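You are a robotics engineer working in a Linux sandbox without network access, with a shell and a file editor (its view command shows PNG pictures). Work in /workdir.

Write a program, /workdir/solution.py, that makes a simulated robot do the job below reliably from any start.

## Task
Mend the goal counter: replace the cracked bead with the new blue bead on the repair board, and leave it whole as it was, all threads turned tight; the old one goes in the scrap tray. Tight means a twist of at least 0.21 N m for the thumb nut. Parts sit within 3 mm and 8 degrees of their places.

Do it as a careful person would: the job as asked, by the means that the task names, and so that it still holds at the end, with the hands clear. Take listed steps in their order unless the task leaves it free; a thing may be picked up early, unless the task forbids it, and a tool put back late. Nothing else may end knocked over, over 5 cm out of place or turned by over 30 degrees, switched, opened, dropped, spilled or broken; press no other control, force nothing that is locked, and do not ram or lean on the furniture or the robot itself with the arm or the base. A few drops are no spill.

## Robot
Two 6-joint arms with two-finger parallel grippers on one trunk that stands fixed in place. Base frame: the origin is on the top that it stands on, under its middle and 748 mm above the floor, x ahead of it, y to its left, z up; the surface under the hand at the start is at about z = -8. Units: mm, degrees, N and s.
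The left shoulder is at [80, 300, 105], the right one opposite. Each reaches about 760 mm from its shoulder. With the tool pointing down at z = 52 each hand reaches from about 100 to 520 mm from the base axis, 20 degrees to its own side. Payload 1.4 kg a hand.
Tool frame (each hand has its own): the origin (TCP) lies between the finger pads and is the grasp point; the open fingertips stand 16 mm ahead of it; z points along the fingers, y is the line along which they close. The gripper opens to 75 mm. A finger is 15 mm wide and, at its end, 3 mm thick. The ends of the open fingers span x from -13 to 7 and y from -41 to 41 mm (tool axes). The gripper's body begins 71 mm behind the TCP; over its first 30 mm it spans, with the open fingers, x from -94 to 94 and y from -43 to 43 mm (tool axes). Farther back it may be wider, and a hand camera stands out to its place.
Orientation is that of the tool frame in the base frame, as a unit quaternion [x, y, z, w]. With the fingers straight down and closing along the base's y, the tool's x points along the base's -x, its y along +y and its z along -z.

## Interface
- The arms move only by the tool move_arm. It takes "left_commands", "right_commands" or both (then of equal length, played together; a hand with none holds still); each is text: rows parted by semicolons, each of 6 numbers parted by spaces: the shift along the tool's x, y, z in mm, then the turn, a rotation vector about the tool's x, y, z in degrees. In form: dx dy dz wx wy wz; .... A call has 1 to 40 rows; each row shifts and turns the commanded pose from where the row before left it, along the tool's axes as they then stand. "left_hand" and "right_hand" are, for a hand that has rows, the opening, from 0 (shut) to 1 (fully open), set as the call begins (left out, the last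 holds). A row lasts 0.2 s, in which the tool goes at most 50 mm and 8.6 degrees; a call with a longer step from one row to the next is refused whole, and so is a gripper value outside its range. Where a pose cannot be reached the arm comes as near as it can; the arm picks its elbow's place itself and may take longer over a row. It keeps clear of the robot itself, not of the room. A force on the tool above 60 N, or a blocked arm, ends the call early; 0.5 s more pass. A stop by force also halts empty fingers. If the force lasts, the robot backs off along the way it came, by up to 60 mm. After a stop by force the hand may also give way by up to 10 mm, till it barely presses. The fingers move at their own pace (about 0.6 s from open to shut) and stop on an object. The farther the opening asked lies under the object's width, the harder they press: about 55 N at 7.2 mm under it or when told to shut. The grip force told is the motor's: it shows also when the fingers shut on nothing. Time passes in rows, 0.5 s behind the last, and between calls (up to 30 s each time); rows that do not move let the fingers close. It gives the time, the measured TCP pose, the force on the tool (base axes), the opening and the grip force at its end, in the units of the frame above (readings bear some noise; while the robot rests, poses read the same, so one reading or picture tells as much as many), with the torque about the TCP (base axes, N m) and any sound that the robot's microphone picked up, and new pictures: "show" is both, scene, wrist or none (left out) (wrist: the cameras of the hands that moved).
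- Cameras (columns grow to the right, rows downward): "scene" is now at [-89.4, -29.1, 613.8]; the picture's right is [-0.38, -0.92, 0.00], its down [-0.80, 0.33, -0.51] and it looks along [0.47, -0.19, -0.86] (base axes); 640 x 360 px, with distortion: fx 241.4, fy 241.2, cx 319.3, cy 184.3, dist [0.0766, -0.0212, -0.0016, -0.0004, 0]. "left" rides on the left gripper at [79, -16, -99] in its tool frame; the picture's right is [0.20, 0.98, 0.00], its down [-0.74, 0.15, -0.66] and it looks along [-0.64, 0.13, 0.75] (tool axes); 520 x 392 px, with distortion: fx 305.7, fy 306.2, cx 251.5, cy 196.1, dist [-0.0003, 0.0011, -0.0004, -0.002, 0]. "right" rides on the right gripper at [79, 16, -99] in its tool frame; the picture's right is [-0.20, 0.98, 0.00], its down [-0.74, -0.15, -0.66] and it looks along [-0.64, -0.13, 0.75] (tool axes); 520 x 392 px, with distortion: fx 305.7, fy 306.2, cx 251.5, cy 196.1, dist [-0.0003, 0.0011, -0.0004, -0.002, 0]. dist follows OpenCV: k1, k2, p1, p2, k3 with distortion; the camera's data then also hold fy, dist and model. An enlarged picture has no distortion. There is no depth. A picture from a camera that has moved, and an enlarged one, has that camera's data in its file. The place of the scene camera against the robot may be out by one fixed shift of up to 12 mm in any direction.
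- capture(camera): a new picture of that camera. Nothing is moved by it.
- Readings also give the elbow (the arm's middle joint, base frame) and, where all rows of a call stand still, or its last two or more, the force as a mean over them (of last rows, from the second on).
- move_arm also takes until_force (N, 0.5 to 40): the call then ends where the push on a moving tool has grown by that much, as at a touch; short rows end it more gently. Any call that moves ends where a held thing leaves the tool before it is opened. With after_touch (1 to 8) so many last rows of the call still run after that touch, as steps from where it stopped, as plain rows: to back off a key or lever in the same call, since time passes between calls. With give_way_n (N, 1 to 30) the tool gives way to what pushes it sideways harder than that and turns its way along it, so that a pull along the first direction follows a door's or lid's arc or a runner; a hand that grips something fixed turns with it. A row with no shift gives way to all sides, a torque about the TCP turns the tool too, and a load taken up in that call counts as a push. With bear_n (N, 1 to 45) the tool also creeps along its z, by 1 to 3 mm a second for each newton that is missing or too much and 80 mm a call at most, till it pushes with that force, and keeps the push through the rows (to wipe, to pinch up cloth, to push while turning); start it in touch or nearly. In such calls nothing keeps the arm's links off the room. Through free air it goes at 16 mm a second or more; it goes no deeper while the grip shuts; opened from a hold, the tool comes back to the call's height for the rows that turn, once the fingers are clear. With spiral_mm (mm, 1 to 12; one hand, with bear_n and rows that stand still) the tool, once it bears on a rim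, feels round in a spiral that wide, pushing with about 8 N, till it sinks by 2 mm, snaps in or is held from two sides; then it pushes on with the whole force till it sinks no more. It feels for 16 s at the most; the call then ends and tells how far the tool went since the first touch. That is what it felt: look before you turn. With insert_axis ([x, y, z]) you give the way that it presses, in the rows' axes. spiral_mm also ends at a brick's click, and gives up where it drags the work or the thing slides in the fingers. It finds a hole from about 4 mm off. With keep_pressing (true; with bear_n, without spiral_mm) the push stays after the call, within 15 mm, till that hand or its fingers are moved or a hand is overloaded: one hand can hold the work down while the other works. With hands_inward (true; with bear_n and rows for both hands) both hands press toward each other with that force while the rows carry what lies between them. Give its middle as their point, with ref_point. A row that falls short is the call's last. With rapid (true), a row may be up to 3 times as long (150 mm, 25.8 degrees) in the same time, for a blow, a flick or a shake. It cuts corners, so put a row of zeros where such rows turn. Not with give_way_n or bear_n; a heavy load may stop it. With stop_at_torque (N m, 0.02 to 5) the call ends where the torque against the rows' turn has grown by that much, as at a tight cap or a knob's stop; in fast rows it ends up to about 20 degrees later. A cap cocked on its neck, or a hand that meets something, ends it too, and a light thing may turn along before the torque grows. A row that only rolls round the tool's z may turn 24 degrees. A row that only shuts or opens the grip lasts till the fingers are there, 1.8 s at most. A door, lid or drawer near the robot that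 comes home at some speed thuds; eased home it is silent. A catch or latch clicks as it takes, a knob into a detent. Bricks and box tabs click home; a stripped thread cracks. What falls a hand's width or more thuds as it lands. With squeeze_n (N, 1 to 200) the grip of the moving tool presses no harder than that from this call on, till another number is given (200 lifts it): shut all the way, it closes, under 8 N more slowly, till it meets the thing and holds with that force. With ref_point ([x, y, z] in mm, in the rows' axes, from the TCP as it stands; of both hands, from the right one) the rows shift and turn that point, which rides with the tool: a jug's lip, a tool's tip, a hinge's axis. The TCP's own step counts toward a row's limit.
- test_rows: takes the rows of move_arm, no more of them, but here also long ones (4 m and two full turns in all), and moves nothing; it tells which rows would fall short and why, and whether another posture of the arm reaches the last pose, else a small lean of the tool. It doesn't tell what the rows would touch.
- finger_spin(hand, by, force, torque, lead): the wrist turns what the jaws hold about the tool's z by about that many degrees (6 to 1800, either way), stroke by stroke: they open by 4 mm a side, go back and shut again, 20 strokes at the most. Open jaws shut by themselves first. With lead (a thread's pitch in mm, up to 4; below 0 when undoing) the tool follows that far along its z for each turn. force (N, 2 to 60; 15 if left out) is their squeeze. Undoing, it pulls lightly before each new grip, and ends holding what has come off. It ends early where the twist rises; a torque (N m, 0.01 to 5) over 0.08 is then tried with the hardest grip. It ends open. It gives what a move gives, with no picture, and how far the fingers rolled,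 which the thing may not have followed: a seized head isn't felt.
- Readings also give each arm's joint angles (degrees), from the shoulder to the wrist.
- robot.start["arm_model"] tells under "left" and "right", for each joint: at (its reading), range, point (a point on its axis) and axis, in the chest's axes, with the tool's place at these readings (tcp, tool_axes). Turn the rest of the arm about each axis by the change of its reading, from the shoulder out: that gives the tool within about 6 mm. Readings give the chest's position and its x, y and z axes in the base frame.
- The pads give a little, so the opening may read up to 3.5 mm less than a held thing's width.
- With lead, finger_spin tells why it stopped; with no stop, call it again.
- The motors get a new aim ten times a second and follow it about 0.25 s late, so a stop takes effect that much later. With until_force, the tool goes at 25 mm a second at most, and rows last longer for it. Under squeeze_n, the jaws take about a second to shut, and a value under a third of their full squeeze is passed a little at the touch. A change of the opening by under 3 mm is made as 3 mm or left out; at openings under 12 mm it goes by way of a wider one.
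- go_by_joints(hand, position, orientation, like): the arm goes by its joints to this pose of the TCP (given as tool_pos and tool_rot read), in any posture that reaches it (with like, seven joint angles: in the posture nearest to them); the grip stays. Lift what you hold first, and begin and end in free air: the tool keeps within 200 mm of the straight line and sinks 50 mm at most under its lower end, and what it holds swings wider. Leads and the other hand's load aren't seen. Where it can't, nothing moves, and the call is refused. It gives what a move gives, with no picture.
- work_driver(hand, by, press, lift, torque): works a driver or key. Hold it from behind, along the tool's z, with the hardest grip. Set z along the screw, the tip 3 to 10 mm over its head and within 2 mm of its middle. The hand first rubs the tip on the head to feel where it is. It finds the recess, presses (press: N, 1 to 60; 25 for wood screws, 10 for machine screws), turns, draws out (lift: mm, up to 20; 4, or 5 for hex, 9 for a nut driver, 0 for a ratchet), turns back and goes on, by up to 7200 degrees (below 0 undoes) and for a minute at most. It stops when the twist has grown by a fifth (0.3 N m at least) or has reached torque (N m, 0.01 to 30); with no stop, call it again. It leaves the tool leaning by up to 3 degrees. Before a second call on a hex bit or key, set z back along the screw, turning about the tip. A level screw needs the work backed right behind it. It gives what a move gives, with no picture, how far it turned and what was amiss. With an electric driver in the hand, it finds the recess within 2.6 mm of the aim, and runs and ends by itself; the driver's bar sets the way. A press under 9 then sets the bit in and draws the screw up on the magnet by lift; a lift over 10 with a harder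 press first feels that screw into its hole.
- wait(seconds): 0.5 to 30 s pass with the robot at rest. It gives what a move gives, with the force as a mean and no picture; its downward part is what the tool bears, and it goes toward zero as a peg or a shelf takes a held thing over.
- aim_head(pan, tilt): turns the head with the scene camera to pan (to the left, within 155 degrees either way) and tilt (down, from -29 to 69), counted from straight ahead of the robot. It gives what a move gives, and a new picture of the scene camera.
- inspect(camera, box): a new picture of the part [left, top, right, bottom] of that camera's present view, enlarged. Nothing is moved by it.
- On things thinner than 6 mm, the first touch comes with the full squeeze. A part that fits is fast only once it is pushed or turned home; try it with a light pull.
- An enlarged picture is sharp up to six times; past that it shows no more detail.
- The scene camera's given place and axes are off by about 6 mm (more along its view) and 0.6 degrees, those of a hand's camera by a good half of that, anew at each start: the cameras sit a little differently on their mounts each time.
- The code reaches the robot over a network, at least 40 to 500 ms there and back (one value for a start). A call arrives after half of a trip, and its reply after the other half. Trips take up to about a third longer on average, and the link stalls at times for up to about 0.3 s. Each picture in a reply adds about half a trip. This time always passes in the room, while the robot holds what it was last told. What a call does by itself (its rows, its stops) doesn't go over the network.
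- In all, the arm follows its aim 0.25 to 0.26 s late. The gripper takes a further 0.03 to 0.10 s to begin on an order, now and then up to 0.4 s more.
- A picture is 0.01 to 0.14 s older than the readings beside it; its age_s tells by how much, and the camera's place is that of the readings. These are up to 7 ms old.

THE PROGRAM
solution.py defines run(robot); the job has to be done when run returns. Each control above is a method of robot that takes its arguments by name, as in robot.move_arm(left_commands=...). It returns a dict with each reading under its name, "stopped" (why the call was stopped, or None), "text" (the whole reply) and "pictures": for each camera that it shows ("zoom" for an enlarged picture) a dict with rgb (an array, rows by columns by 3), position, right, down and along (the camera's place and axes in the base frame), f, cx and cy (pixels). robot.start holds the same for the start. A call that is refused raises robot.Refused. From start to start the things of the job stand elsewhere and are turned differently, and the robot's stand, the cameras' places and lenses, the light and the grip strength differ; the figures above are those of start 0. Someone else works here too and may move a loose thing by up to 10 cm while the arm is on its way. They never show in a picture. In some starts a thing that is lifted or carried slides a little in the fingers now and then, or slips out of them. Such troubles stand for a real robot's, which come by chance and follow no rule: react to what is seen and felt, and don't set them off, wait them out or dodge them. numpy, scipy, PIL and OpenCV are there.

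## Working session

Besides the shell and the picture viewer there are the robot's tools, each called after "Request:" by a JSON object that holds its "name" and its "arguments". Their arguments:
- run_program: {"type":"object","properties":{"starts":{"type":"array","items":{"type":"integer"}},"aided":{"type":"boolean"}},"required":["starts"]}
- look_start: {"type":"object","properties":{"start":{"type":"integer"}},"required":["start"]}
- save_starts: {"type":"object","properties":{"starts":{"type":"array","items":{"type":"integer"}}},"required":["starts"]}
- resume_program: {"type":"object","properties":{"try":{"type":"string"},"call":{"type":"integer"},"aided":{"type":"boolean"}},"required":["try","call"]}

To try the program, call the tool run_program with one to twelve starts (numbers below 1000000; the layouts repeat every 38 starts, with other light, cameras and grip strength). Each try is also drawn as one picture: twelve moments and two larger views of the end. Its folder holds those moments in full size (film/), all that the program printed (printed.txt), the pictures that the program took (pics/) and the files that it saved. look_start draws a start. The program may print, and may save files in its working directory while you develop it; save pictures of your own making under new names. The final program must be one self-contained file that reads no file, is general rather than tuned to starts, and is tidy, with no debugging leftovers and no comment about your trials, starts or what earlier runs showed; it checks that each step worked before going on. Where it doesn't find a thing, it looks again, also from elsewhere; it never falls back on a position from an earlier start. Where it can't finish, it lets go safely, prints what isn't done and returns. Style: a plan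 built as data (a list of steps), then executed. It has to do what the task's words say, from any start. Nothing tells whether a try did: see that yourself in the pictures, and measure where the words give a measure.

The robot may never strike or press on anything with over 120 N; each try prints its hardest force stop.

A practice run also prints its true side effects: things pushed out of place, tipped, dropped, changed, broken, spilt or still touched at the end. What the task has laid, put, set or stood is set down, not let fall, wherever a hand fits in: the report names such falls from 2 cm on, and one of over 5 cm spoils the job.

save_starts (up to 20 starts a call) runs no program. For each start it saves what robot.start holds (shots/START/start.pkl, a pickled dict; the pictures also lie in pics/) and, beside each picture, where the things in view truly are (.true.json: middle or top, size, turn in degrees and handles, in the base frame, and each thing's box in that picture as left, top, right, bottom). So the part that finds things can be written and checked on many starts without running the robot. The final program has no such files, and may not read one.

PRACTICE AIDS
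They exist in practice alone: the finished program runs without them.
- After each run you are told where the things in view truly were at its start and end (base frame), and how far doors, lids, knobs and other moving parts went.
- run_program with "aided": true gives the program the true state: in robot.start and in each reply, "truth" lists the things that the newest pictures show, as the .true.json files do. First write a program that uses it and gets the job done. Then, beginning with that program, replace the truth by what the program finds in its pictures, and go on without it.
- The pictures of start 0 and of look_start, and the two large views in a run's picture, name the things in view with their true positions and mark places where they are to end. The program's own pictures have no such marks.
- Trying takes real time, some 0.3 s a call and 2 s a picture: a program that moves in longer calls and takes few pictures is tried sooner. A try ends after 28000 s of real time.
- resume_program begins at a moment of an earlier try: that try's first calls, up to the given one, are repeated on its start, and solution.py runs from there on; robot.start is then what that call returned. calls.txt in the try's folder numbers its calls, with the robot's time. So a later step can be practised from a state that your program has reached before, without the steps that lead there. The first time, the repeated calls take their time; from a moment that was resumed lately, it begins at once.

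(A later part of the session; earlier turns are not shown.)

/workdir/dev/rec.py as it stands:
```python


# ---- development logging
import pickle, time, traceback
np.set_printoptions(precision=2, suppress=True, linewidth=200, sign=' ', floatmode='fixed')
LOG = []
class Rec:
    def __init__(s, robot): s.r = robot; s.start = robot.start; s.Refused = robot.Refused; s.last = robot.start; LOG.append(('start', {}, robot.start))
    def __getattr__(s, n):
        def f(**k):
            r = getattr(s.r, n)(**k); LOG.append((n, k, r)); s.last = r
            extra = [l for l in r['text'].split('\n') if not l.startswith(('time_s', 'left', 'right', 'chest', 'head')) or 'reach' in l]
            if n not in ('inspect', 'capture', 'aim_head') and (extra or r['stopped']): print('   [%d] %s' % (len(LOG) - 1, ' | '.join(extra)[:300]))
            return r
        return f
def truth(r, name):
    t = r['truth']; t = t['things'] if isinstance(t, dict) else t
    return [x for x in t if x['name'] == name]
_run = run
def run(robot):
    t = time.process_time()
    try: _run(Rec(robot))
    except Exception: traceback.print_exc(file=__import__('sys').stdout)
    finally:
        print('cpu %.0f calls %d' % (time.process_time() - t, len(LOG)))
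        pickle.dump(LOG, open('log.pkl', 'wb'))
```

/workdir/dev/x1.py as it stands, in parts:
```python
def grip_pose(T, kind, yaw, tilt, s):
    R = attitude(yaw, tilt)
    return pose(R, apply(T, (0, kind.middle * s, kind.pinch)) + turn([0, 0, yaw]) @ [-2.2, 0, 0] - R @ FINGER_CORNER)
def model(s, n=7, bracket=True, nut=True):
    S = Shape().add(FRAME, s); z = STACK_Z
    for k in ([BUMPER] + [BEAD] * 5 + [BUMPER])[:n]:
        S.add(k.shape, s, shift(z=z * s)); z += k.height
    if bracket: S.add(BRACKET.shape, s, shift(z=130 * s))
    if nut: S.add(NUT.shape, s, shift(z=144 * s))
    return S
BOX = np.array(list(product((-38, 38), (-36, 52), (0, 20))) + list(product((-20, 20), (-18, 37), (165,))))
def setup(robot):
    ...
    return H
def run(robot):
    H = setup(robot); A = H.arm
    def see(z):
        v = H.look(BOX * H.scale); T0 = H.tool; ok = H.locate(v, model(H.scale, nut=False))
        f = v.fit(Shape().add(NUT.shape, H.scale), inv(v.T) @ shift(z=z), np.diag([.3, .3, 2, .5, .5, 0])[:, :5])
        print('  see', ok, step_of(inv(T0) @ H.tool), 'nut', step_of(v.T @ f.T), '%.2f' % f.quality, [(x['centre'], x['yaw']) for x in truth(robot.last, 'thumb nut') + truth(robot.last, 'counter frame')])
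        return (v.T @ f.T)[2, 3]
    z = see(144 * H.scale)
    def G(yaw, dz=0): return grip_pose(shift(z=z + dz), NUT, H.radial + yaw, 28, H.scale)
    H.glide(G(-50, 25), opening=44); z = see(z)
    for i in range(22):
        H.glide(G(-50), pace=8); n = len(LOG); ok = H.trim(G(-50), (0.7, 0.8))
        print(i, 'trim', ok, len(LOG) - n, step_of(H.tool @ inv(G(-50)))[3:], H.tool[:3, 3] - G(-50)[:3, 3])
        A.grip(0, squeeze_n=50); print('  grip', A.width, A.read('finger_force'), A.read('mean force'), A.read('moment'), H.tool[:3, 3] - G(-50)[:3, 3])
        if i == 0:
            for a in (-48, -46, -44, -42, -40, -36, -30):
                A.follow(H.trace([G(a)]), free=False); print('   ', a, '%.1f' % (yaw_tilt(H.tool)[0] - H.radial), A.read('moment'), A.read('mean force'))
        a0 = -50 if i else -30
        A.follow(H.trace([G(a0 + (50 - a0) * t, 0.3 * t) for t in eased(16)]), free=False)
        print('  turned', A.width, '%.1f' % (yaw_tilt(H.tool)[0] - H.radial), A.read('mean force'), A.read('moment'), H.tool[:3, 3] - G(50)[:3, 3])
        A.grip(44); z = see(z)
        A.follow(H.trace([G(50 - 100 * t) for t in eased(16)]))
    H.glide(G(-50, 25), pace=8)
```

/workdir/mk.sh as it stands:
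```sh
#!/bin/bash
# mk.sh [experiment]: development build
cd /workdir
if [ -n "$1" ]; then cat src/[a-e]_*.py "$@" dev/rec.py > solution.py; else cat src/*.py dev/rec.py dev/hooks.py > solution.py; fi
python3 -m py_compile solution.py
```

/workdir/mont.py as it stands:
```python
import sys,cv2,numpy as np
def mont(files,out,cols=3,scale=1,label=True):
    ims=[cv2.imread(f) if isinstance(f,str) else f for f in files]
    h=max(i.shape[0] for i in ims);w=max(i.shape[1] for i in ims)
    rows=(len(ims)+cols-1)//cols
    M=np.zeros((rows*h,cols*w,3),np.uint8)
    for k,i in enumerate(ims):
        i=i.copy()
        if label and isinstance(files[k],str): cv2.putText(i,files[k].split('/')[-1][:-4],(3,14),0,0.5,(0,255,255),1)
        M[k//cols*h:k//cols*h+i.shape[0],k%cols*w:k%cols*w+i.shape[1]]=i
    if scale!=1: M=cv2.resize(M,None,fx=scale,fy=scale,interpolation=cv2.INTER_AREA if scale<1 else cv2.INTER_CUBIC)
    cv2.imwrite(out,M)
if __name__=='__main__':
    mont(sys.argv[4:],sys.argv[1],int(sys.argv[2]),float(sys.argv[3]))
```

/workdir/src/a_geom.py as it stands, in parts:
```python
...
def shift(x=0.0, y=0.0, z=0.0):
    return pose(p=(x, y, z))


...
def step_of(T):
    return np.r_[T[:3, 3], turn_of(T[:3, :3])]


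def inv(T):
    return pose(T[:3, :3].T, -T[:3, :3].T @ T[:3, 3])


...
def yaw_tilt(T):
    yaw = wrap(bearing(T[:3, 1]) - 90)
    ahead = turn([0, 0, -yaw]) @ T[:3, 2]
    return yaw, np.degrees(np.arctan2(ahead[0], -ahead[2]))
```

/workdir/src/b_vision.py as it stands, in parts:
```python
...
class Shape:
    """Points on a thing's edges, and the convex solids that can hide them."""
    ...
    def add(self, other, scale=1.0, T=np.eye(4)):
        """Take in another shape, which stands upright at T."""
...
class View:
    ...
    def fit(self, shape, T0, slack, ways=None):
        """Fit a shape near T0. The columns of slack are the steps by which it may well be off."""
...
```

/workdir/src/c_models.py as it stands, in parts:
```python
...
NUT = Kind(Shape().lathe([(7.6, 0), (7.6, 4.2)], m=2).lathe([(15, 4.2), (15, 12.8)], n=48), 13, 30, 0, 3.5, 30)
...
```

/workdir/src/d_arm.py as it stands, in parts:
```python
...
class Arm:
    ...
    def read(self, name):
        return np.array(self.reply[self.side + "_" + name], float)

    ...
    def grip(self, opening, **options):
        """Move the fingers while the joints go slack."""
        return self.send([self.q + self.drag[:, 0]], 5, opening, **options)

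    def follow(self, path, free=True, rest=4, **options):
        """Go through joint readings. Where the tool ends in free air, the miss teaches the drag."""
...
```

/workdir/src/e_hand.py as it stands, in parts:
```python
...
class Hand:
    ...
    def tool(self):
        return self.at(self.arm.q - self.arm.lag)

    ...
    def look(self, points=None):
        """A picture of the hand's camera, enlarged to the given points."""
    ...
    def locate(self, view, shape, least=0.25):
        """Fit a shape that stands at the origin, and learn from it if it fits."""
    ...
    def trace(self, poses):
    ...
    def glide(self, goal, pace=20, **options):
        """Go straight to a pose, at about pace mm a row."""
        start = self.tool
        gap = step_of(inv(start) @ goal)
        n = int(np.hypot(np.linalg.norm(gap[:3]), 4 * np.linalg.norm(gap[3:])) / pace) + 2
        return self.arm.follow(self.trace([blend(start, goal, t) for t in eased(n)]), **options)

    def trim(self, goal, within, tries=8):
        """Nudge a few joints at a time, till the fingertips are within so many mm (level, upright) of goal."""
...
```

Request:
{"name": "run_program", "arguments": {"starts": [4], "aided": true}}

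```text
start 4: the program ran to its end; ended at 505 s after 200 calls; force stops 0; side effects: none; picture: runs/013_start4/film.png
truly, at the start (base frame, mm): blue bead middle [344.0, 190.0, 39.0], turned -91.0 degrees; blue bead middle [344.0, 190.0, 52.0], turned -91.0 degrees; blue bead middle [301.0, 293.0, 10.0], turned -57.0 degrees; blue bead middle [344.0, 190.0, 78.0], turned -91.0 degrees; white bead middle [344.0, 190.0, 91.0], turned -91.0 degrees; rubber bumper middle [344.0, 190.0, 102.0], turned -91.0 degrees; end bracket middle [353.0, 190.0, 132.0], turned -91.0 degrees; thumb nut middle [344.0, 190.0, 144.0], turned -91.0 degrees; cracked bead middle [344.0, 190.0, 65.0], turned -91.0 degrees; scrap top [314.0, 49.0, 7.0], turned -91.0 degrees; linen napkin middle [357.0, -332.0, 11.0], its own corners [[379.0, -318.0, -5.0], [394.0, -416.0, -2.0], [415.0, -410.0, 16.0], [372.0, -199.0, -5.0]], 28% lying open; counter frame middle [352.0, 190.0, 77.0], turned -91.0 degrees; repair board middle [344.0, 190.0, 8.0], turned -91.0 degrees; guest tray leaflet middle [605.0, -364.0, 127.0], turned -91.0 degrees; goal counter leaflet middle [607.0, 199.0, 127.0], turned -92.0 degrees; scrap tray middle [314.0, 49.0, 13.0], turned -91.0 degrees
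truly, at the end (base frame, mm): blue bead middle [344.0, 190.0, 39.0], turned -90.0 degrees; blue bead middle [344.0, 190.0, 52.0], turned -90.0 degrees; blue bead middle [301.0, 293.0, 10.0], turned -57.0 degrees; blue bead middle [344.0, 190.0, 78.0], turned -90.0 degrees; white bead middle [344.0, 190.0, 91.0], turned -90.0 degrees; rubber bumper middle [344.0, 190.0, 102.0], turned -90.0 degrees; end bracket middle [353.0, 189.0, 132.0], turned -90.0 degrees; thumb nut middle [344.0, 190.0, 150.0], turned -62.0 degrees; cracked bead middle [344.0, 190.0, 65.0], turned -90.0 degrees; scrap top [314.0, 49.0, 7.0], turned -91.0 degrees; linen napkin middle [357.0, -332.0, 11.0], its own corners [[379.0, -318.0, -5.0], [394.0, -416.0, -2.0], [415.0, -410.0, 16.0], [372.0, -199.0, -5.0]], 28% lying open; counter frame middle [352.0, 190.0, 77.0], turned -90.0 degrees; repair board middle [344.0, 190.0, 8.0], turned -91.0 degrees; guest tray leaflet middle [605.0, -364.0, 127.0], turned -91.0 degrees; scrap tray middle [314.0, 49.0, 13.0], turned -91.0 degrees; goal counter leaflet middle [607.0, 199.0, 127.0], turned -92.0 degrees
02  1.06  0.04] [-0.01  0.00 -0.05] [ 1.16  0.01  0.92]
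  see True [-0.15 -0.04 -0.02 -0.02 -0.01  0.02] nut [  0.07   0.13 138.32  -0.29  -0.01  -0.00] 0.35 [([344.0, 190.0, 149.0], 60.0), ([352.0, 190.0, 77.0], -90.0)]
16 trim False 8 [-0.14 -0.27 -0.22] [ 0.50 -0.31  0.53]
  grip 26.5 52.8 [ 0.18  0.27  0.37] [ 0.01 -0.03 -0.05] [ 0.68 -0.29  0.84]
  turned 26.5 49.8 [-1.36  0.94  0.16] [-0.02 -0.04 -0.02] [ 0.26  1.03  1.43]
  see True [-0.18  0.39 -0.04 -0.02 -0.02 -0.04] nut [  0.04   0.12 138.52  -0.28  -0.17  -0.00] 0.32 [([344.0, 190.0, 149.0], 161.0), ([352.0, 190.0, 77.0], -90.0)]
17 trim True 0 [-0.03  0.02  0.08] [-0.40  0.15  0.18]
  grip 26.5 53.2 [-0.40 -0.09 -0.15] [ 0.04  0.00 -0.01] [-0.70  0.04 -0.01]
  turned 26.5 49.5 [-1.27  1.28  0.27] [-0.01 -0.03 -0.04] [ 0.32 -0.12  0.48]
  see True [-0.14 -0.03 -0.09  0.02 -0.03 -0.10] nut [  0.12   0.11 138.94  -0.32  -0.12  -0.00] 0.37 [([344.0, 190.0, 149.0], -100.0), ([352.0, 190.0, 77.0], -90.0)]
18 trim True 0 [-0.09 -0.16  0.22] [-0.20 -0.04  0.19]
  grip 26.9 53.1 [-0.15 -0.03 -0.07] [-0.04 -0.01  0.00] [ 0.11 -0.14  0.19]
  turned 26.9 49.8 [-1.23  1.22  0.00] [-0.02 -0.03 -0.07] [ 0.23  0.77  0.83]
  see True [ 0.12 -0.31 -0.11  0.02 -0.00 -0.00] nut [ -0.00   0.07 139.04  -0.31  -0.10   0.00] 0.38 [([344.0, 190.0, 149.0], -1.0), ([352.0, 190.0, 77.0], -90.0)]
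19 trim True 0 [-0.17  0.12  0.05] [-0.08  0.58  0.27]
  grip 26.5 52.7 [ 0.28 -0.29  0.15] [ 0.01  0.03  0.00] [ 0.23  0.48  0.06]
  turned 26.5 49.6 [-0.99  1.11 -0.19] [-0.02 -0.04 -0.08] [ 0.06 -0.32  0.41]
  see True [ 0.10  0.04  0.01 -0.05  0.03 -0.03] nut [  0.07   0.08 139.49  -0.34  -0.02   0.00] 0.40 [([344.0, 190.0, 150.0], 98.0), ([352.0, 190.0, 77.0], -90.0)]
20 trim True 1 [-0.24 -0.08 -0.04] [-0.15 -0.64 -0.35]
  grip 26.4 52.2 [-0.67  0.19  0.16] [-0.02  0.00 -0.01] [-0.22 -0.34 -0.16]
  turned 26.4 49.9 [-1.00  1.27  0.29] [-0.06 -0.04 -0.10] [ 1.14 -0.79 -0.06]
  see True [-0.11  0.10  0.01 -0.02 -0.02 -0.03] nut [  0.09   0.10 139.77  -0.23   0.03   0.00] 0.35 [([344.0, 190.0, 150.0], -162.0), ([352.0, 190.0, 77.0], -90.0)]
21 trim True 2 [ 0.24  0.28 -0.17] [-0.16 -0.04 -0.06]
  grip 26.9 53.1 [-0.76  0.05  0.15] [ 0.02 -0.02  0.01] [ 0.34 -0.24 -0.07]
  turned 26.9 49.6 [-1.12  1.16  0.05] [-0.01  0.00 -0.07] [ 0.23 -0.67  0.13]
  see True [-0.32  0.03  0.01 -0.01 -0.01 -0.04] nut [  0.04   0.07 140.08  -0.35  -0.11  -0.00] 0.33 [([344.0, 190.0, 150.0], -62.0), ([352.0, 190.0, 77.0], -90.0)]
cpu 5 calls 201
```

```bash
cd /workdir && head -32 runs/013_start4/printed.txt | cut -c1-170; grep trim runs/013_start4/printed.txt | cut -c1-16 | tr '\n' ';'; python3 mont.py /tmp/m.png 3 1 $(ls runs/013_start4/pics/*zoom.png | sed -n '1p;4p;6p;8p;20p;29p')
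```

```text
fingers True [ 77.76 -12.98 -99.54] 0.9368421052631579
True [ 2.72  3.25  1.19 -1.73  0.64  2.44] 0.939 [ 0.46  0.08  0.10  0.44  1.92 -1.35]
True [-0.59  0.23 -1.09 -0.24 -0.22 -0.23] 0.942 [ 0.53 -0.10  0.11  0.92  2.20 -1.21]
True [-0.45  1.07  1.55  0.01 -0.24 -0.33] 0.935 [ 0.35 -0.09  0.17  1.07  1.88 -1.22]
True [ 0.09 -0.42  0.25 -0.02  0.04  0.03] 0.935 [ 0.34 -0.12  0.17  1.11  1.93 -1.30]
True [ 0.00  0.23  0.00 -0.02  0.05  0.25] 0.935 [ 0.38 -0.11  0.16  1.16  1.94 -1.33]
  see True [-0.16  0.01  0.01 -0.02  0.07  0.04] nut [ -0.03   0.04 134.47   0.07  -0.14   0.00] 0.46 [([344.0, 190.0, 144.0], -91.0), ([352.0, 190.0, 77.0], -91.0)]
  see True [ 0.08  0.08  0.01  0.03  0.00 -0.12] nut [  0.00   0.07 134.51  -0.12   0.14   0.00] 0.34 [([344.0, 190.0, 144.0], -91.0), ([352.0, 190.0, 77.0], -91.0)]
0 trim True 2 [-0.23  0.41  0.01] [-0.34  0.40 -0.01]
  grip 26.5 53.3 [ 0.96 -0.34  0.82] [-0.02  0.02 -0.02] [ 0.06  0.31 -0.01]
    -48 -48.4 [ 0.04  0.09 -0.15] [ 1.64 -0.36  2.23]
    -46 -46.6 [ 0.02  0.13 -0.10] [ 1.48  0.76  2.06]
    -44 -44.4 [-0.04  0.06 -0.15] [ 1.75  0.58  2.03]
    -42 -42.1 [-0.01  0.02 -0.10] [ 1.17 -0.25  1.18]
    -40 -40.4 [-0.01 -0.03 -0.06] [-1.14  0.71 -1.64]
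    -36 -36.1 [-0.01  0.02 -0.07] [ 1.27  0.16  1.20]
    -30 -30.5 [ 0.01  0.02 -0.06] [ 1.43  0.28  1.09]
  turned 26.4 49.8 [-1.10  0.96 -0.11] [ 0.03  0.01 -0.05] [-0.15 -1.24 -0.05]
  see True [ 0.52 -0.54 -0.24  0.24 -0.05  0.42] nut [  0.00   0.01 134.79  -0.18   0.05   0.00] 0.37 [([344.0, 190.0, 145.0], 9.0), ([352.0, 190.0, 77.0], -90.0)]
1 trim True 2 [-0.30  0.38  0.03] [-0.53 -0.15 -0.34]
  grip 26.4 53.0 [ 0.13  0.05 -0.03] [ 0.03 -0.02  0.01] [-1.13  0.22  0.04]
  turned 26.4 49.3 [-0.87  1.05  0.17] [-0.02 -0.02 -0.05] [ 1.50 -1.28  0.64]
  see True [-0.62  0.16  0.19  0.08 -0.02  0.30] nut [  0.12   0.05 135.09  -0.22   0.02  -0.00] 0.38 [([344.0, 190.0, 145.0], 108.0), ([352.0, 190.0, 77.0], -90.0)]
2 trim True 4 [ 0.31 -0.22 -0.05] [ 0.01  0.52 -0.34]
  grip 26.9 53.5 [ 0.45  0.28 -0.02] [ 0.02 -0.03 -0.02] [ 0.21  0.54 -0.54]
  turned 26.9 49.2 [-1.25  1.31 -0.09] [ 0.04 -0.01 -0.05] [ 0.36  0.30  0.03]
  see True [-0.52  0.21  0.36  0.02  0.06 -0.01] nut [ -0.02   0.03 135.45  -0.23  -0.05  -0.00] 0.36 [([344.0, 190.0, 145.0], -153.0), ([352.0, 190.0, 77.0], -90.0)]
3 trim True 5 [-0.04  0.23  0.09] [-0.08  0.02 -0.24]
  grip 26.7 52.9 [-0.41 -0.07  0.09] [ 0.00 -0.02  0.04] [-0.38  0.22 -0.24]
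  turned 26.7 49.9 [-0.96  1.48  0.28] [ 0.04  0.00  0.00] [ 0.56 -0.56  0.26]
  see True [ 0.12  0.34  0.07  0.01  0.08  0.08] nut [ -0.00   0.04 135.70  -0.25  -0.06   0.00] 0.38 [([344.0, 190.0, 145.0], -53.0), ([352.0, 190.0, 77.0], -90.0)]
4 trim True 0 [ 0.12  0.07 -0.08] [ 0.37  0.25  0.76]
0 trim True 2 [-;1 trim True 2 [-;2 trim True 4 [ ;3 trim True 5 [-;4 trim True 0 [ ;5 trim True 1 [-;6 trim True 1 [-;7 trim True 1 [-;8 trim True 0 [ ;9 trim True 0 [ ;10 trim True 2 [;11 trim True 1 [;12 trim True 5 [;13 trim True 4 [;14 trim True 3 [;15 trim True 2 [;16 trim False 8 ;17 trim True 0 [;18 trim True 0 [;19 trim True 0 [;20 trim True 1 [;21 trim True 2 [;
```

View /tmp/m.png

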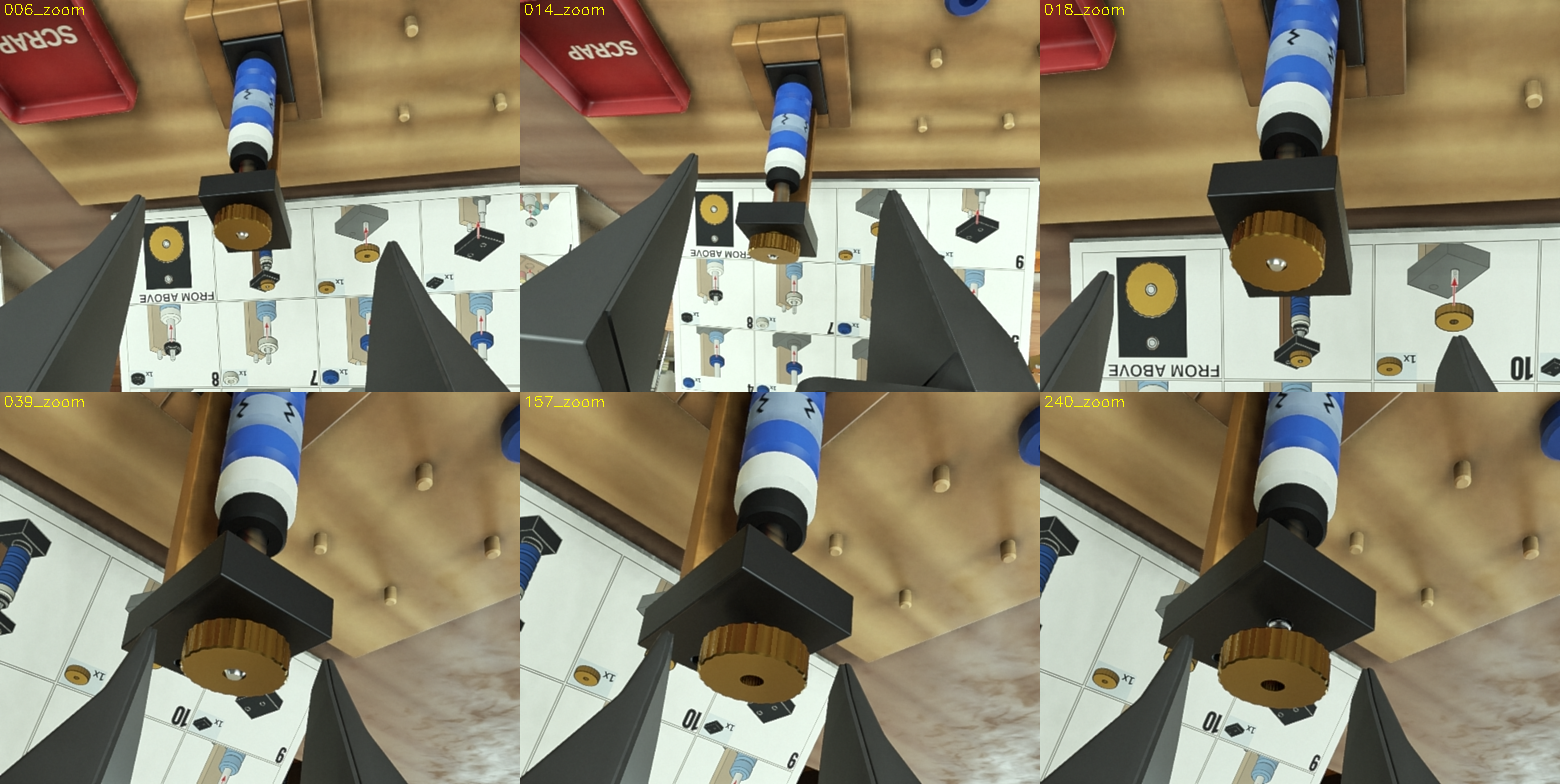

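```bash
cd /workdir && python3 - <<'E'
s=open('dev/x1.py').read()
a=s.index('def run(robot)')
open('dev/x0.py','w').write(s[:a])
E
cat > dev/x2.py <<'E'
def ramp(total, top=8.2):
    n = int(abs(total) / top) + 3
    v = np.minimum(np.minimum(np.arange(n) + 1, n - np.arange(n)), 3.0)
    return np.cumsum(v) / v.sum()
def run(robot):
    H = setup(robot); A = H.arm
    def see(z):
        v = H.look(BOX * H.scale); T0 = H.tool; ok = H.locate(v, model(H.scale, nut=False))
        f = v.fit(Shape().add(NUT.shape, H.scale), inv(v.T) @ shift(z=z), np.diag([.3, .3, 2, .5, .5, 0])[:, :5])
        print('  see', ok, step_of(inv(T0) @ H.tool)[:3], 'nut', step_of(v.T @ f.T), '%.2f' % f.quality, [(x['centre'], x['yaw']) for x in truth(robot.last, 'thumb nut')])
        return (v.T @ f.T)[2, 3]
    z = see(144 * H.scale)
    def G(yaw, dz=0): return grip_pose(shift(z=z + dz), NUT, H.radial + yaw, 28, H.scale)
    W = 60
    H.glide(G(-W, 25), opening=44); z = see(z); H.glide(G(-W), pace=8)
    for i in range(50):
        H.trim(G(-W), (1.3, 1.2))
        A.grip(0, squeeze_n=50)
        A.follow(H.trace([G(W * (2 * t - 1), 0.3 * t) for t in ramp(2 * W)]), free=False)
        print(i, 'turned', A.width, '%.1f' % (yaw_tilt(H.tool)[0] - H.radial), A.read('mean force'), A.read('moment'), H.tool[:3, 3] - G(W)[:3, 3])
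        z += 0.31
        if i == 1 or i > 17:
            T = H.tool
            for dz in ((2, 4, 6, 8, 10, 12) if i == 1 else (4,)):
                H.glide(shift(z=dz) @ T, free=False); up = H.tool[2, 3] - T[2, 3]
                print('   pull', dz, H.tool[:3, 3] - T[:3, 3], A.read('mean force'))
                if up > 2: break
            if i > 1 and up > 2: break
            H.glide(T, free=False)
        A.grip(44)
        A.follow(H.trace([G(W * (1 - 2 * t)) for t in ramp(2 * W)]))
        if i % 4 == 0: z = see(z)
    z = see(z + up)
    for dz in (5, 10):
        H.glide(shift(z=dz) @ H.tool, free=False); z = see(z + dz)
    for a in (30, 0, -40):
        H.glide(G(a)); H.look([(-25, -25, 125), (25, 40, 175), (-25, 40, 175), (25, -25, 125)]); see(z)
E
./mk.sh dev/x0.py dev/x2.py
```

```text
(no output)
```

Request:
{"name": "run_program", "arguments": {"starts": [4], "aided": true}}

```text
start 4: the program ran to its end; ended at 330 s after 123 calls; force stops 0; side effects: sc nut is still touched; picture: runs/014_start4/film.png
truly, at the start (base frame, mm): blue bead middle [344.0, 190.0, 39.0], turned -91.0 degrees; blue bead middle [344.0, 190.0, 52.0], turned -91.0 degrees; blue bead middle [301.0, 293.0, 10.0], turned -57.0 degrees; blue bead middle [344.0, 190.0, 78.0], turned -91.0 degrees; white bead middle [344.0, 190.0, 91.0], turned -91.0 degrees; rubber bumper middle [344.0, 190.0, 102.0], turned -91.0 degrees; end bracket middle [353.0, 190.0, 132.0], turned -91.0 degrees; thumb nut middle [344.0, 190.0, 144.0], turned -91.0 degrees; cracked bead middle [344.0, 190.0, 65.0], turned -91.0 degrees; scrap top [314.0, 49.0, 7.0], turned -91.0 degrees; linen napkin middle [357.0, -332.0, 11.0], its own corners [[379.0, -318.0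, -5.0], [394.0, -416.0, -2.0], [415.0, -410.0, 16.0], [372.0, -199.0, -5.0]], 28% lying open; counter frame middle [352.0, 190.0, 77.0], turned -91.0 degrees; repair board middle [344.0, 190.0, 8.0], turned -91.0 degrees; guest tray leaflet middle [605.0, -364.0, 127.0], turned -91.0 degrees; goal counter leaflet middle [607.0, 199.0, 127.0], turned -92.0 degrees; scrap tray middle [314.0, 49.0, 13.0], turned -91.0 degrees
truly, at the end (base frame, mm): blue bead middle [344.0, 190.0, 39.0], turned -90.0 degrees; blue bead middle [344.0, 190.0, 52.0], turned -90.0 degrees; blue bead middle [301.0, 293.0, 10.0], turned -57.0 degrees; blue bead middle [344.0, 190.0, 78.0], turned -90.0 degrees; white bead middle [344.0, 190.0, 91.0], turned -90.0 degrees; rubber bumper middle [344.0, 190.0, 102.0], turned -90.0 degrees; end bracket middle [353.0, 189.0, 132.0], turned -90.0 degrees; thumb nut middle [345.0, 190.0, 168.0], turned 41.0 degrees; cracked bead middle [344.0, 190.0, 65.0], turned -90.0 degrees; scrap top [314.0, 49.0, 7.0], turned -91.0 degrees; linen napkin middle [357.0, -332.0, 11.0], its own corners [[379.0, -318.0, -5.0], [394.0, -416.0, -2.0], [415.0, -410.0, 16.0], [372.0, -199.0, -5.0]], 28% lying open; counter frame middle [352.0, 190.0, 77.0], turned -90.0 degrees; repair board middle [344.0, 190.0, 8.0], turned -91.0 degrees; guest tray leaflet middle [605.0, -364.0, 127.0], turned -91.0 degrees; scrap tray middle [314.0, 49.0, 13.0], turned -91.0 degrees; goal counter leaflet middle [607.0, 199.0, 127.0], turned -92.0 degrees
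] [ 0.40 -0.42  0.45]
  see True [ 0.07  0.03  0.17] nut [  0.03   0.11 135.95  -0.06   0.29  -0.00] 0.36 [([344.0, 190.0, 146.0], 146.0)]
5 turned 26.3 59.5 [-1.17  1.11 -0.13] [-0.08 -0.02 -0.06] [ 0.24 -0.33  0.20]
6 turned 26.3 59.5 [-1.18  1.11 -0.20] [ 0.07  0.04 -0.04] [ 0.42 -0.82  1.40]
7 turned 26.3 59.5 [-1.14  1.42 -0.04] [-0.04 -0.06 -0.04] [ 0.54  0.44  0.55]
8 turned 26.1 59.9 [-1.50  1.44  0.06] [ 0.00  0.05 -0.04] [ 0.44 -0.25  0.67]
  see True [ 0.20  0.14 -0.03] nut [  0.03   0.14 137.06  -0.14   0.34   0.00] 0.45 [([344.0, 190.0, 147.0], -96.0)]
9 turned 26.3 59.7 [-1.29  1.29 -0.16] [-0.01 -0.01 -0.05] [ 0.17  0.05  1.31]
10 turned 26.3 59.6 [-0.97  1.42  0.32] [ 0.02  0.06 -0.06] [ 0.47 -0.81  0.10]
11 turned 26.3 59.4 [-1.16  1.42  0.23] [ 0.04  0.00 -0.05] [ 0.47 -0.44  0.76]
12 turned 26.3 59.8 [-1.20  1.17  0.04] [ 0.01 -0.02 -0.03] [ 0.87 -0.61  0.02]
  see True [ 0.08  0.02  0.06] nut [  0.04  -0.02 138.28  -0.03   0.47  -0.00] 0.40 [([344.0, 190.0, 148.0], 22.0)]
13 turned 26.3 59.6 [-1.01  1.50 -0.11] [-0.01  0.03 -0.05] [ 0.41 -0.54  1.03]
14 turned 26.3 59.6 [-1.08  1.33 -0.09] [ 0.05 -0.02 -0.04] [ 0.52  0.04  0.65]
15 turned 26.3 59.5 [-1.37  1.42 -0.28] [ 0.02 -0.03 -0.03] [ 0.41  0.04  0.87]
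16 turned 26.4 59.6 [-0.94  1.39 -0.03] [-0.01 -0.05 -0.06] [ 0.81 -0.53  0.19]
  see True [ 0.09 -0.11  0.13] nut [  0.13  -0.11 139.47   0.09   0.42  -0.00] 0.35 [([344.0, 190.0, 150.0], 140.0)]
17 turned 26.4 59.7 [-1.37  1.42 -0.16] [ 0.03  0.01 -0.06] [ 0.26 -0.10  1.43]
18 turned 26.4 59.7 [-1.27  1.59  0.03] [-0.04  0.02 -0.03] [ 1.55 -0.94 -0.39]
   pull 4 [-0.08 -0.02  1.77] [-1.17  0.68  0.23]
19 turned 26.4 60.0 [-1.02  1.50 -0.12] [-0.04  0.01  0.02] [ 1.25 -0.95  0.43]
   pull 4 [ 0.23  0.15  4.07] [-1.56  1.14 -1.69]
  see True [-0.62  0.49  0.04] nut [  0.08   0.10 144.23  -0.28  -0.22   0.00] 0.35 [([344.0, 189.0, 155.0], 140.0)]
  see True [ 0.04 -0.21  0.07] nut [  0.08   0.05 148.98  -0.06  -0.03  -0.00] 0.23 [([345.0, 188.0, 159.0], 140.0)]
  see True [ 0.12  0.05  0.04] nut [  0.07   0.07 159.32  -0.06  -0.00   0.00] 0.21 [([345.0, 188.0, 170.0], 140.0)]
  see True [ 0.40 -0.04 -0.03] nut [  0.09   0.00 157.31  -0.11   0.05   0.00] 0.19 [([343.0, 188.0, 168.0], 110.0)]
  see True [-0.05  0.06  0.27] nut [ -0.10   0.03 158.41  -0.19   0.00  -0.00] 0.20 [([345.0, 190.0, 168.0], 81.0)]
  see True [-0.05  0.07 -0.39] nut [ -0.13   0.14 157.88  -0.19  -0.03   0.00] 0.22 [([345.0, 190.0, 168.0], 41.0)]
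cpu 3 calls 124
```

```bash
cd /workdir; sed -n '7,20p' runs/014_start4/printed.txt | cut -c1-170;  python3 mont.py /tmp/m.png 3 1 $(ls runs/014_start4/pics/*zoom.png | tail -9)
```

```text
  see True [-0.16 -0.02  0.01] nut [ -0.03   0.03 134.47   0.03  -0.12  -0.00] 0.45 [([344.0, 190.0, 144.0], -91.0)]
  see True [ 0.14  0.10 -0.01] nut [ -0.08  -0.00 134.44   0.09  -0.17   0.00] 0.38 [([344.0, 190.0, 144.0], -91.0)]
0 turned 26.5 59.7 [-1.02  1.62 -0.06] [-0.03 -0.06 -0.07] [ 0.26 -0.01 -0.05]
  see True [-0.10  0.06 -0.04] nut [  0.05   0.03 134.77  -0.04   0.40  -0.00] 0.36 [([344.0, 190.0, 145.0], 28.0)]
1 turned 26.4 59.6 [-0.87  1.23 -0.11] [-0.04  0.03 -0.03] [ 0.69 -0.52  0.66]
   pull 2 [-0.64  0.38  0.61] [-1.21  0.45 -1.33]
   pull 4 [-0.25  0.30  3.05] [ 0.18  0.48 -2.68]
2 turned 26.4 59.8 [-1.27  1.24  0.04] [ 0.01  0.01 -0.07] [ 0.20  0.25  0.97]
3 turned 26.3 59.7 [-1.42  1.11 -0.02] [-0.01 -0.05 -0.05] [ 1.19 -0.32  0.31]
4 turned 26.3 59.6 [-1.13  1.05  0.10] [ 0.02 -0.02 -0.04] [ 0.40 -0.42  0.45]
  see True [ 0.07  0.03  0.17] nut [  0.03   0.11 135.95  -0.06   0.29  -0.00] 0.36 [([344.0, 190.0, 146.0], 146.0)]
5 turned 26.3 59.5 [-1.17  1.11 -0.13] [-0.08 -0.02 -0.06] [ 0.24 -0.33  0.20]
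6 turned 26.3 59.5 [-1.18  1.11 -0.20] [ 0.07  0.04 -0.04] [ 0.42 -0.82  1.40]
7 turned 26.3 59.5 [-1.14  1.42 -0.04] [-0.04 -0.06 -0.04] [ 0.54  0.44  0.55]
```

View /tmp/m.png

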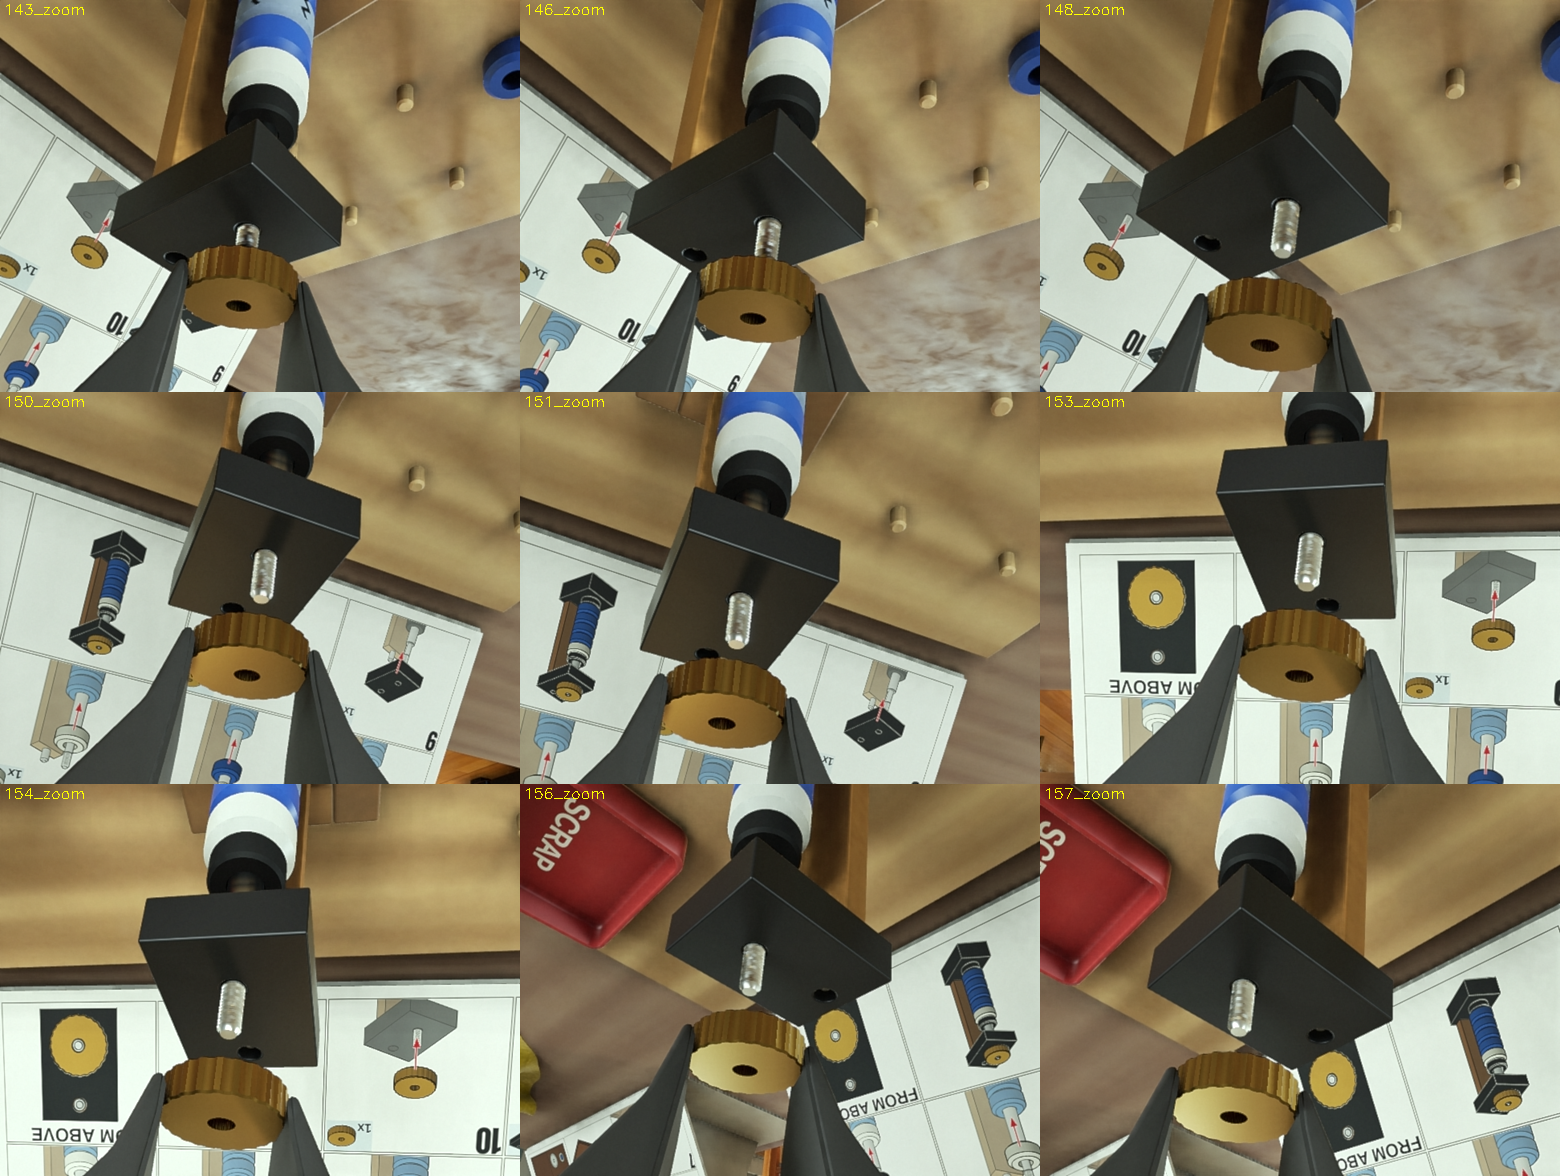

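```bash
cd /workdir && ls -l --time-style=full-iso runs/013_start4 runs/014_start4 runs/010_start{0,4,13} runs/008_start{4,0,9}| cut -c30-; ls -l --time-style=full-iso runs/014_start4/pics/*.png | cut -c40-; ls -l --time-style=full-iso dev | cut -c30-; cat runs/014_start4/calls.txt | sed -n '20,45p' | tr '\n' ';'
```

```text
 381 1970-01-01 00:00:00.000000000 +0000 calls.txt
4096 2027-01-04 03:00:37.439195961 +0000 film
1677 1970-01-01 00:00:00.000000000 +0000 film.png
2092 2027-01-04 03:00:32.679195733 +0000 log.pkl
4096 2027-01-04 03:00:32.640073719 +0000 pics
2388 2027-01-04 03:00:32.679195733 +0000 printed.txt
6664 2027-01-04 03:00:03.292057307 +0000 solution.py



 400 1970-01-01 00:00:00.000000000 +0000 calls.txt
4096 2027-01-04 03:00:37.471195962 +0000 film
5950 1970-01-01 00:00:00.000000000 +0000 film.png
6454 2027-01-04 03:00:32.823195740 +0000 log.pkl
4096 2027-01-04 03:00:32.806551517 +0000 pics
   0 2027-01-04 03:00:02.369026372 +0000 printed.txt
6664 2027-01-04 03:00:02.058153399 +0000 solution.py



 362 1970-01-01 00:00:00.000000000 +0000 calls.txt
4096 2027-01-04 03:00:39.671196067 +0000 film
7205 1970-01-01 00:00:00.000000000 +0000 film.png
2740 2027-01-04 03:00:35.175195852 +0000 log.pkl
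4096 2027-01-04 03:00:35.160281795 +0000 pics
1242 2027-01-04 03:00:26.975195460 +0000 printed.txt
6664 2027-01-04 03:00:08.950569689 +0000 solution.py



2121 1970-01-01 00:00:00.000000000 +0000 calls.txt
4096 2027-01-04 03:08:17.827217970 +0000 film
3363 1970-01-01 00:00:00.000000000 +0000 film.png
0821 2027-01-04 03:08:08.951217546 +0000 log.pkl
4096 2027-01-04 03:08:08.900435119 +0000 pics
   0 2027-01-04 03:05:19.921128801 +0000 printed.txt
8740 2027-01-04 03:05:19.633941813 +0000 solution.py



2107 1970-01-01 00:00:00.000000000 +0000 calls.txt
4096 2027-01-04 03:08:34.699218777 +0000 film
3619 1970-01-01 00:00:00.000000000 +0000 film.png
3147 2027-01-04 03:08:26.731218396 +0000 log.pkl
4096 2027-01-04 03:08:26.699891672 +0000 pics
   0 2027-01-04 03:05:24.137216593 +0000 printed.txt
8740 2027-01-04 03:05:23.848342433 +0000 solution.py



2123 1970-01-01 00:00:00.000000000 +0000 calls.txt
4096 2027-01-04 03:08:16.723217917 +0000 film
4411 1970-01-01 00:00:00.000000000 +0000 film.png
6592 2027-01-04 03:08:08.055217503 +0000 log.pkl
4096 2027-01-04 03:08:08.008532790 +0000 pics
   0 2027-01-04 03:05:16.767376501 +0000 printed.txt
8740 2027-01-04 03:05:16.463000358 +0000 solution.py



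4011 1970-01-01 00:00:00.000000000 +0000 calls.txt
4096 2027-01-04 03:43:33.915319132 +0000 film
4213 1970-01-01 00:00:00.000000000 +0000 film.png
7733 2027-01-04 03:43:20.931318512 +0000 log.pkl
4096 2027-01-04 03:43:15.106056606 +0000 pics
9499 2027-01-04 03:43:20.918194996 +0000 printed.txt
0615 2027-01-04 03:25:49.165511585 +0000 solution.py



2407 1970-01-01 00:00:00.000000000 +0000 calls.txt
4096 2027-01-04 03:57:55.311360312 +0000 film
4806 1970-01-01 00:00:00.000000000 +0000 film.png
5683 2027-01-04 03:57:32.987359245 +0000 log.pkl
4096 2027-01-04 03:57:32.870526202 +0000 pics
3813 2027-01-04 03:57:32.975359245 +0000 printed.txt
0890 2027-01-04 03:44:28.133728915 +0000 solution.py
-01 00:00:00.000000000 +0000 runs/014_start4/pics/000_left.png
-01 00:00:00.000000000 +0000 runs/014_start4/pics/000_right.png
-01 00:00:00.000000000 +0000 runs/014_start4/pics/000_scene.png
-01 00:00:00.000000000 +0000 runs/014_start4/pics/004_left.png
-01 00:00:00.000000000 +0000 runs/014_start4/pics/006_zoom.png
-01 00:00:00.000000000 +0000 runs/014_start4/pics/009_zoom.png
-01 00:00:00.000000000 +0000 runs/014_start4/pics/012_zoom.png
-01 00:00:00.000000000 +0000 runs/014_start4/pics/014_zoom.png
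-01 00:00:00.000000000 +0000 runs/014_start4/pics/017_zoom.png
-01 00:00:00.000000000 +0000 runs/014_start4/pics/018_zoom.png
-01 00:00:00.000000000 +0000 runs/014_start4/pics/021_zoom.png
-01 00:00:00.000000000 +0000 runs/014_start4/pics/032_zoom.png
-01 00:00:00.000000000 +0000 runs/014_start4/pics/062_zoom.png
-01 00:00:00.000000000 +0000 runs/014_start4/pics/085_zoom.png
-01 00:00:00.000000000 +0000 runs/014_start4/pics/106_zoom.png
-01 00:00:00.000000000 +0000 runs/014_start4/pics/127_zoom.png
-01 00:00:00.000000000 +0000 runs/014_start4/pics/143_zoom.png
-01 00:00:00.000000000 +0000 runs/014_start4/pics/146_zoom.png
-01 00:00:00.000000000 +0000 runs/014_start4/pics/148_zoom.png
-01 00:00:00.000000000 +0000 runs/014_start4/pics/150_zoom.png
-01 00:00:00.000000000 +0000 runs/014_start4/pics/151_zoom.png
-01 00:00:00.000000000 +0000 runs/014_start4/pics/153_zoom.png
-01 00:00:00.000000000 +0000 runs/014_start4/pics/154_zoom.png
-01 00:00:00.000000000 +0000 runs/014_start4/pics/156_zoom.png
-01 00:00:00.000000000 +0000 runs/014_start4/pics/157_zoom.png

229 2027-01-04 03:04:45.714501329 +0000 arm1.py
331 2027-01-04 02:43:57.693170685 +0000 base.py
426 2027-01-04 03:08:44.531219247 +0000 cad.py
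325 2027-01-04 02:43:57.694694027 +0000 e1.py
218 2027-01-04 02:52:22.971044167 +0000 e2.py
658 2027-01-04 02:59:49.631193675 +0000 e3.py
357 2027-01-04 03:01:21.289656963 +0000 e4.py
505 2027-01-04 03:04:45.715207830 +0000 e5.py
592 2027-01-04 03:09:47.577333839 +0000 e6.py
292 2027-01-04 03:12:46.984928427 +0000 e7.py
393 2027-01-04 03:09:34.227221622 +0000 err.pkl
793 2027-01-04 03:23:48.396303945 +0000 fingerfit.py
162 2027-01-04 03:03:16.356397395 +0000 fit9.pkl
675 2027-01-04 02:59:49.627193675 +0000 kin.py
189 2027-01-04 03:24:53.245415808 +0000 rec.py
600 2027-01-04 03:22:13.239469451 +0000 tools.py
086 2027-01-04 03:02:49.723202285 +0000 vis0.py
551 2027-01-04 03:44:08.899905484 +0000 x0.py
217 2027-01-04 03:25:32.011650214 +0000 x1.py
941 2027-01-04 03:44:08.903320805 +0000 x2.py
20 37.5 s move_arm;21 42.4 s move_arm;22 44.3 s move_arm;23 49.1 s move_arm;24 49.4 s inspect;25 51.4 s move_arm;26 56.3 s move_arm;27 58.1 s move_arm;28 60.0 s move_arm;29 61.9 s move_arm;30 63.8 s move_arm;31 68.7 s move_arm;32 70.6 s move_arm;33 75.5 s move_arm;34 77.4 s move_arm;35 82.3 s move_arm;36 84.2 s move_arm;37 89.0 s move_arm;38 90.9 s move_arm;39 95.8 s move_arm;40 97.4 s move_arm;41 99.3 s move_arm;42 104.2 s move_arm;43 106.1 s move_arm;44 111.0 s move_arm;45 111.1 s inspect;
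```

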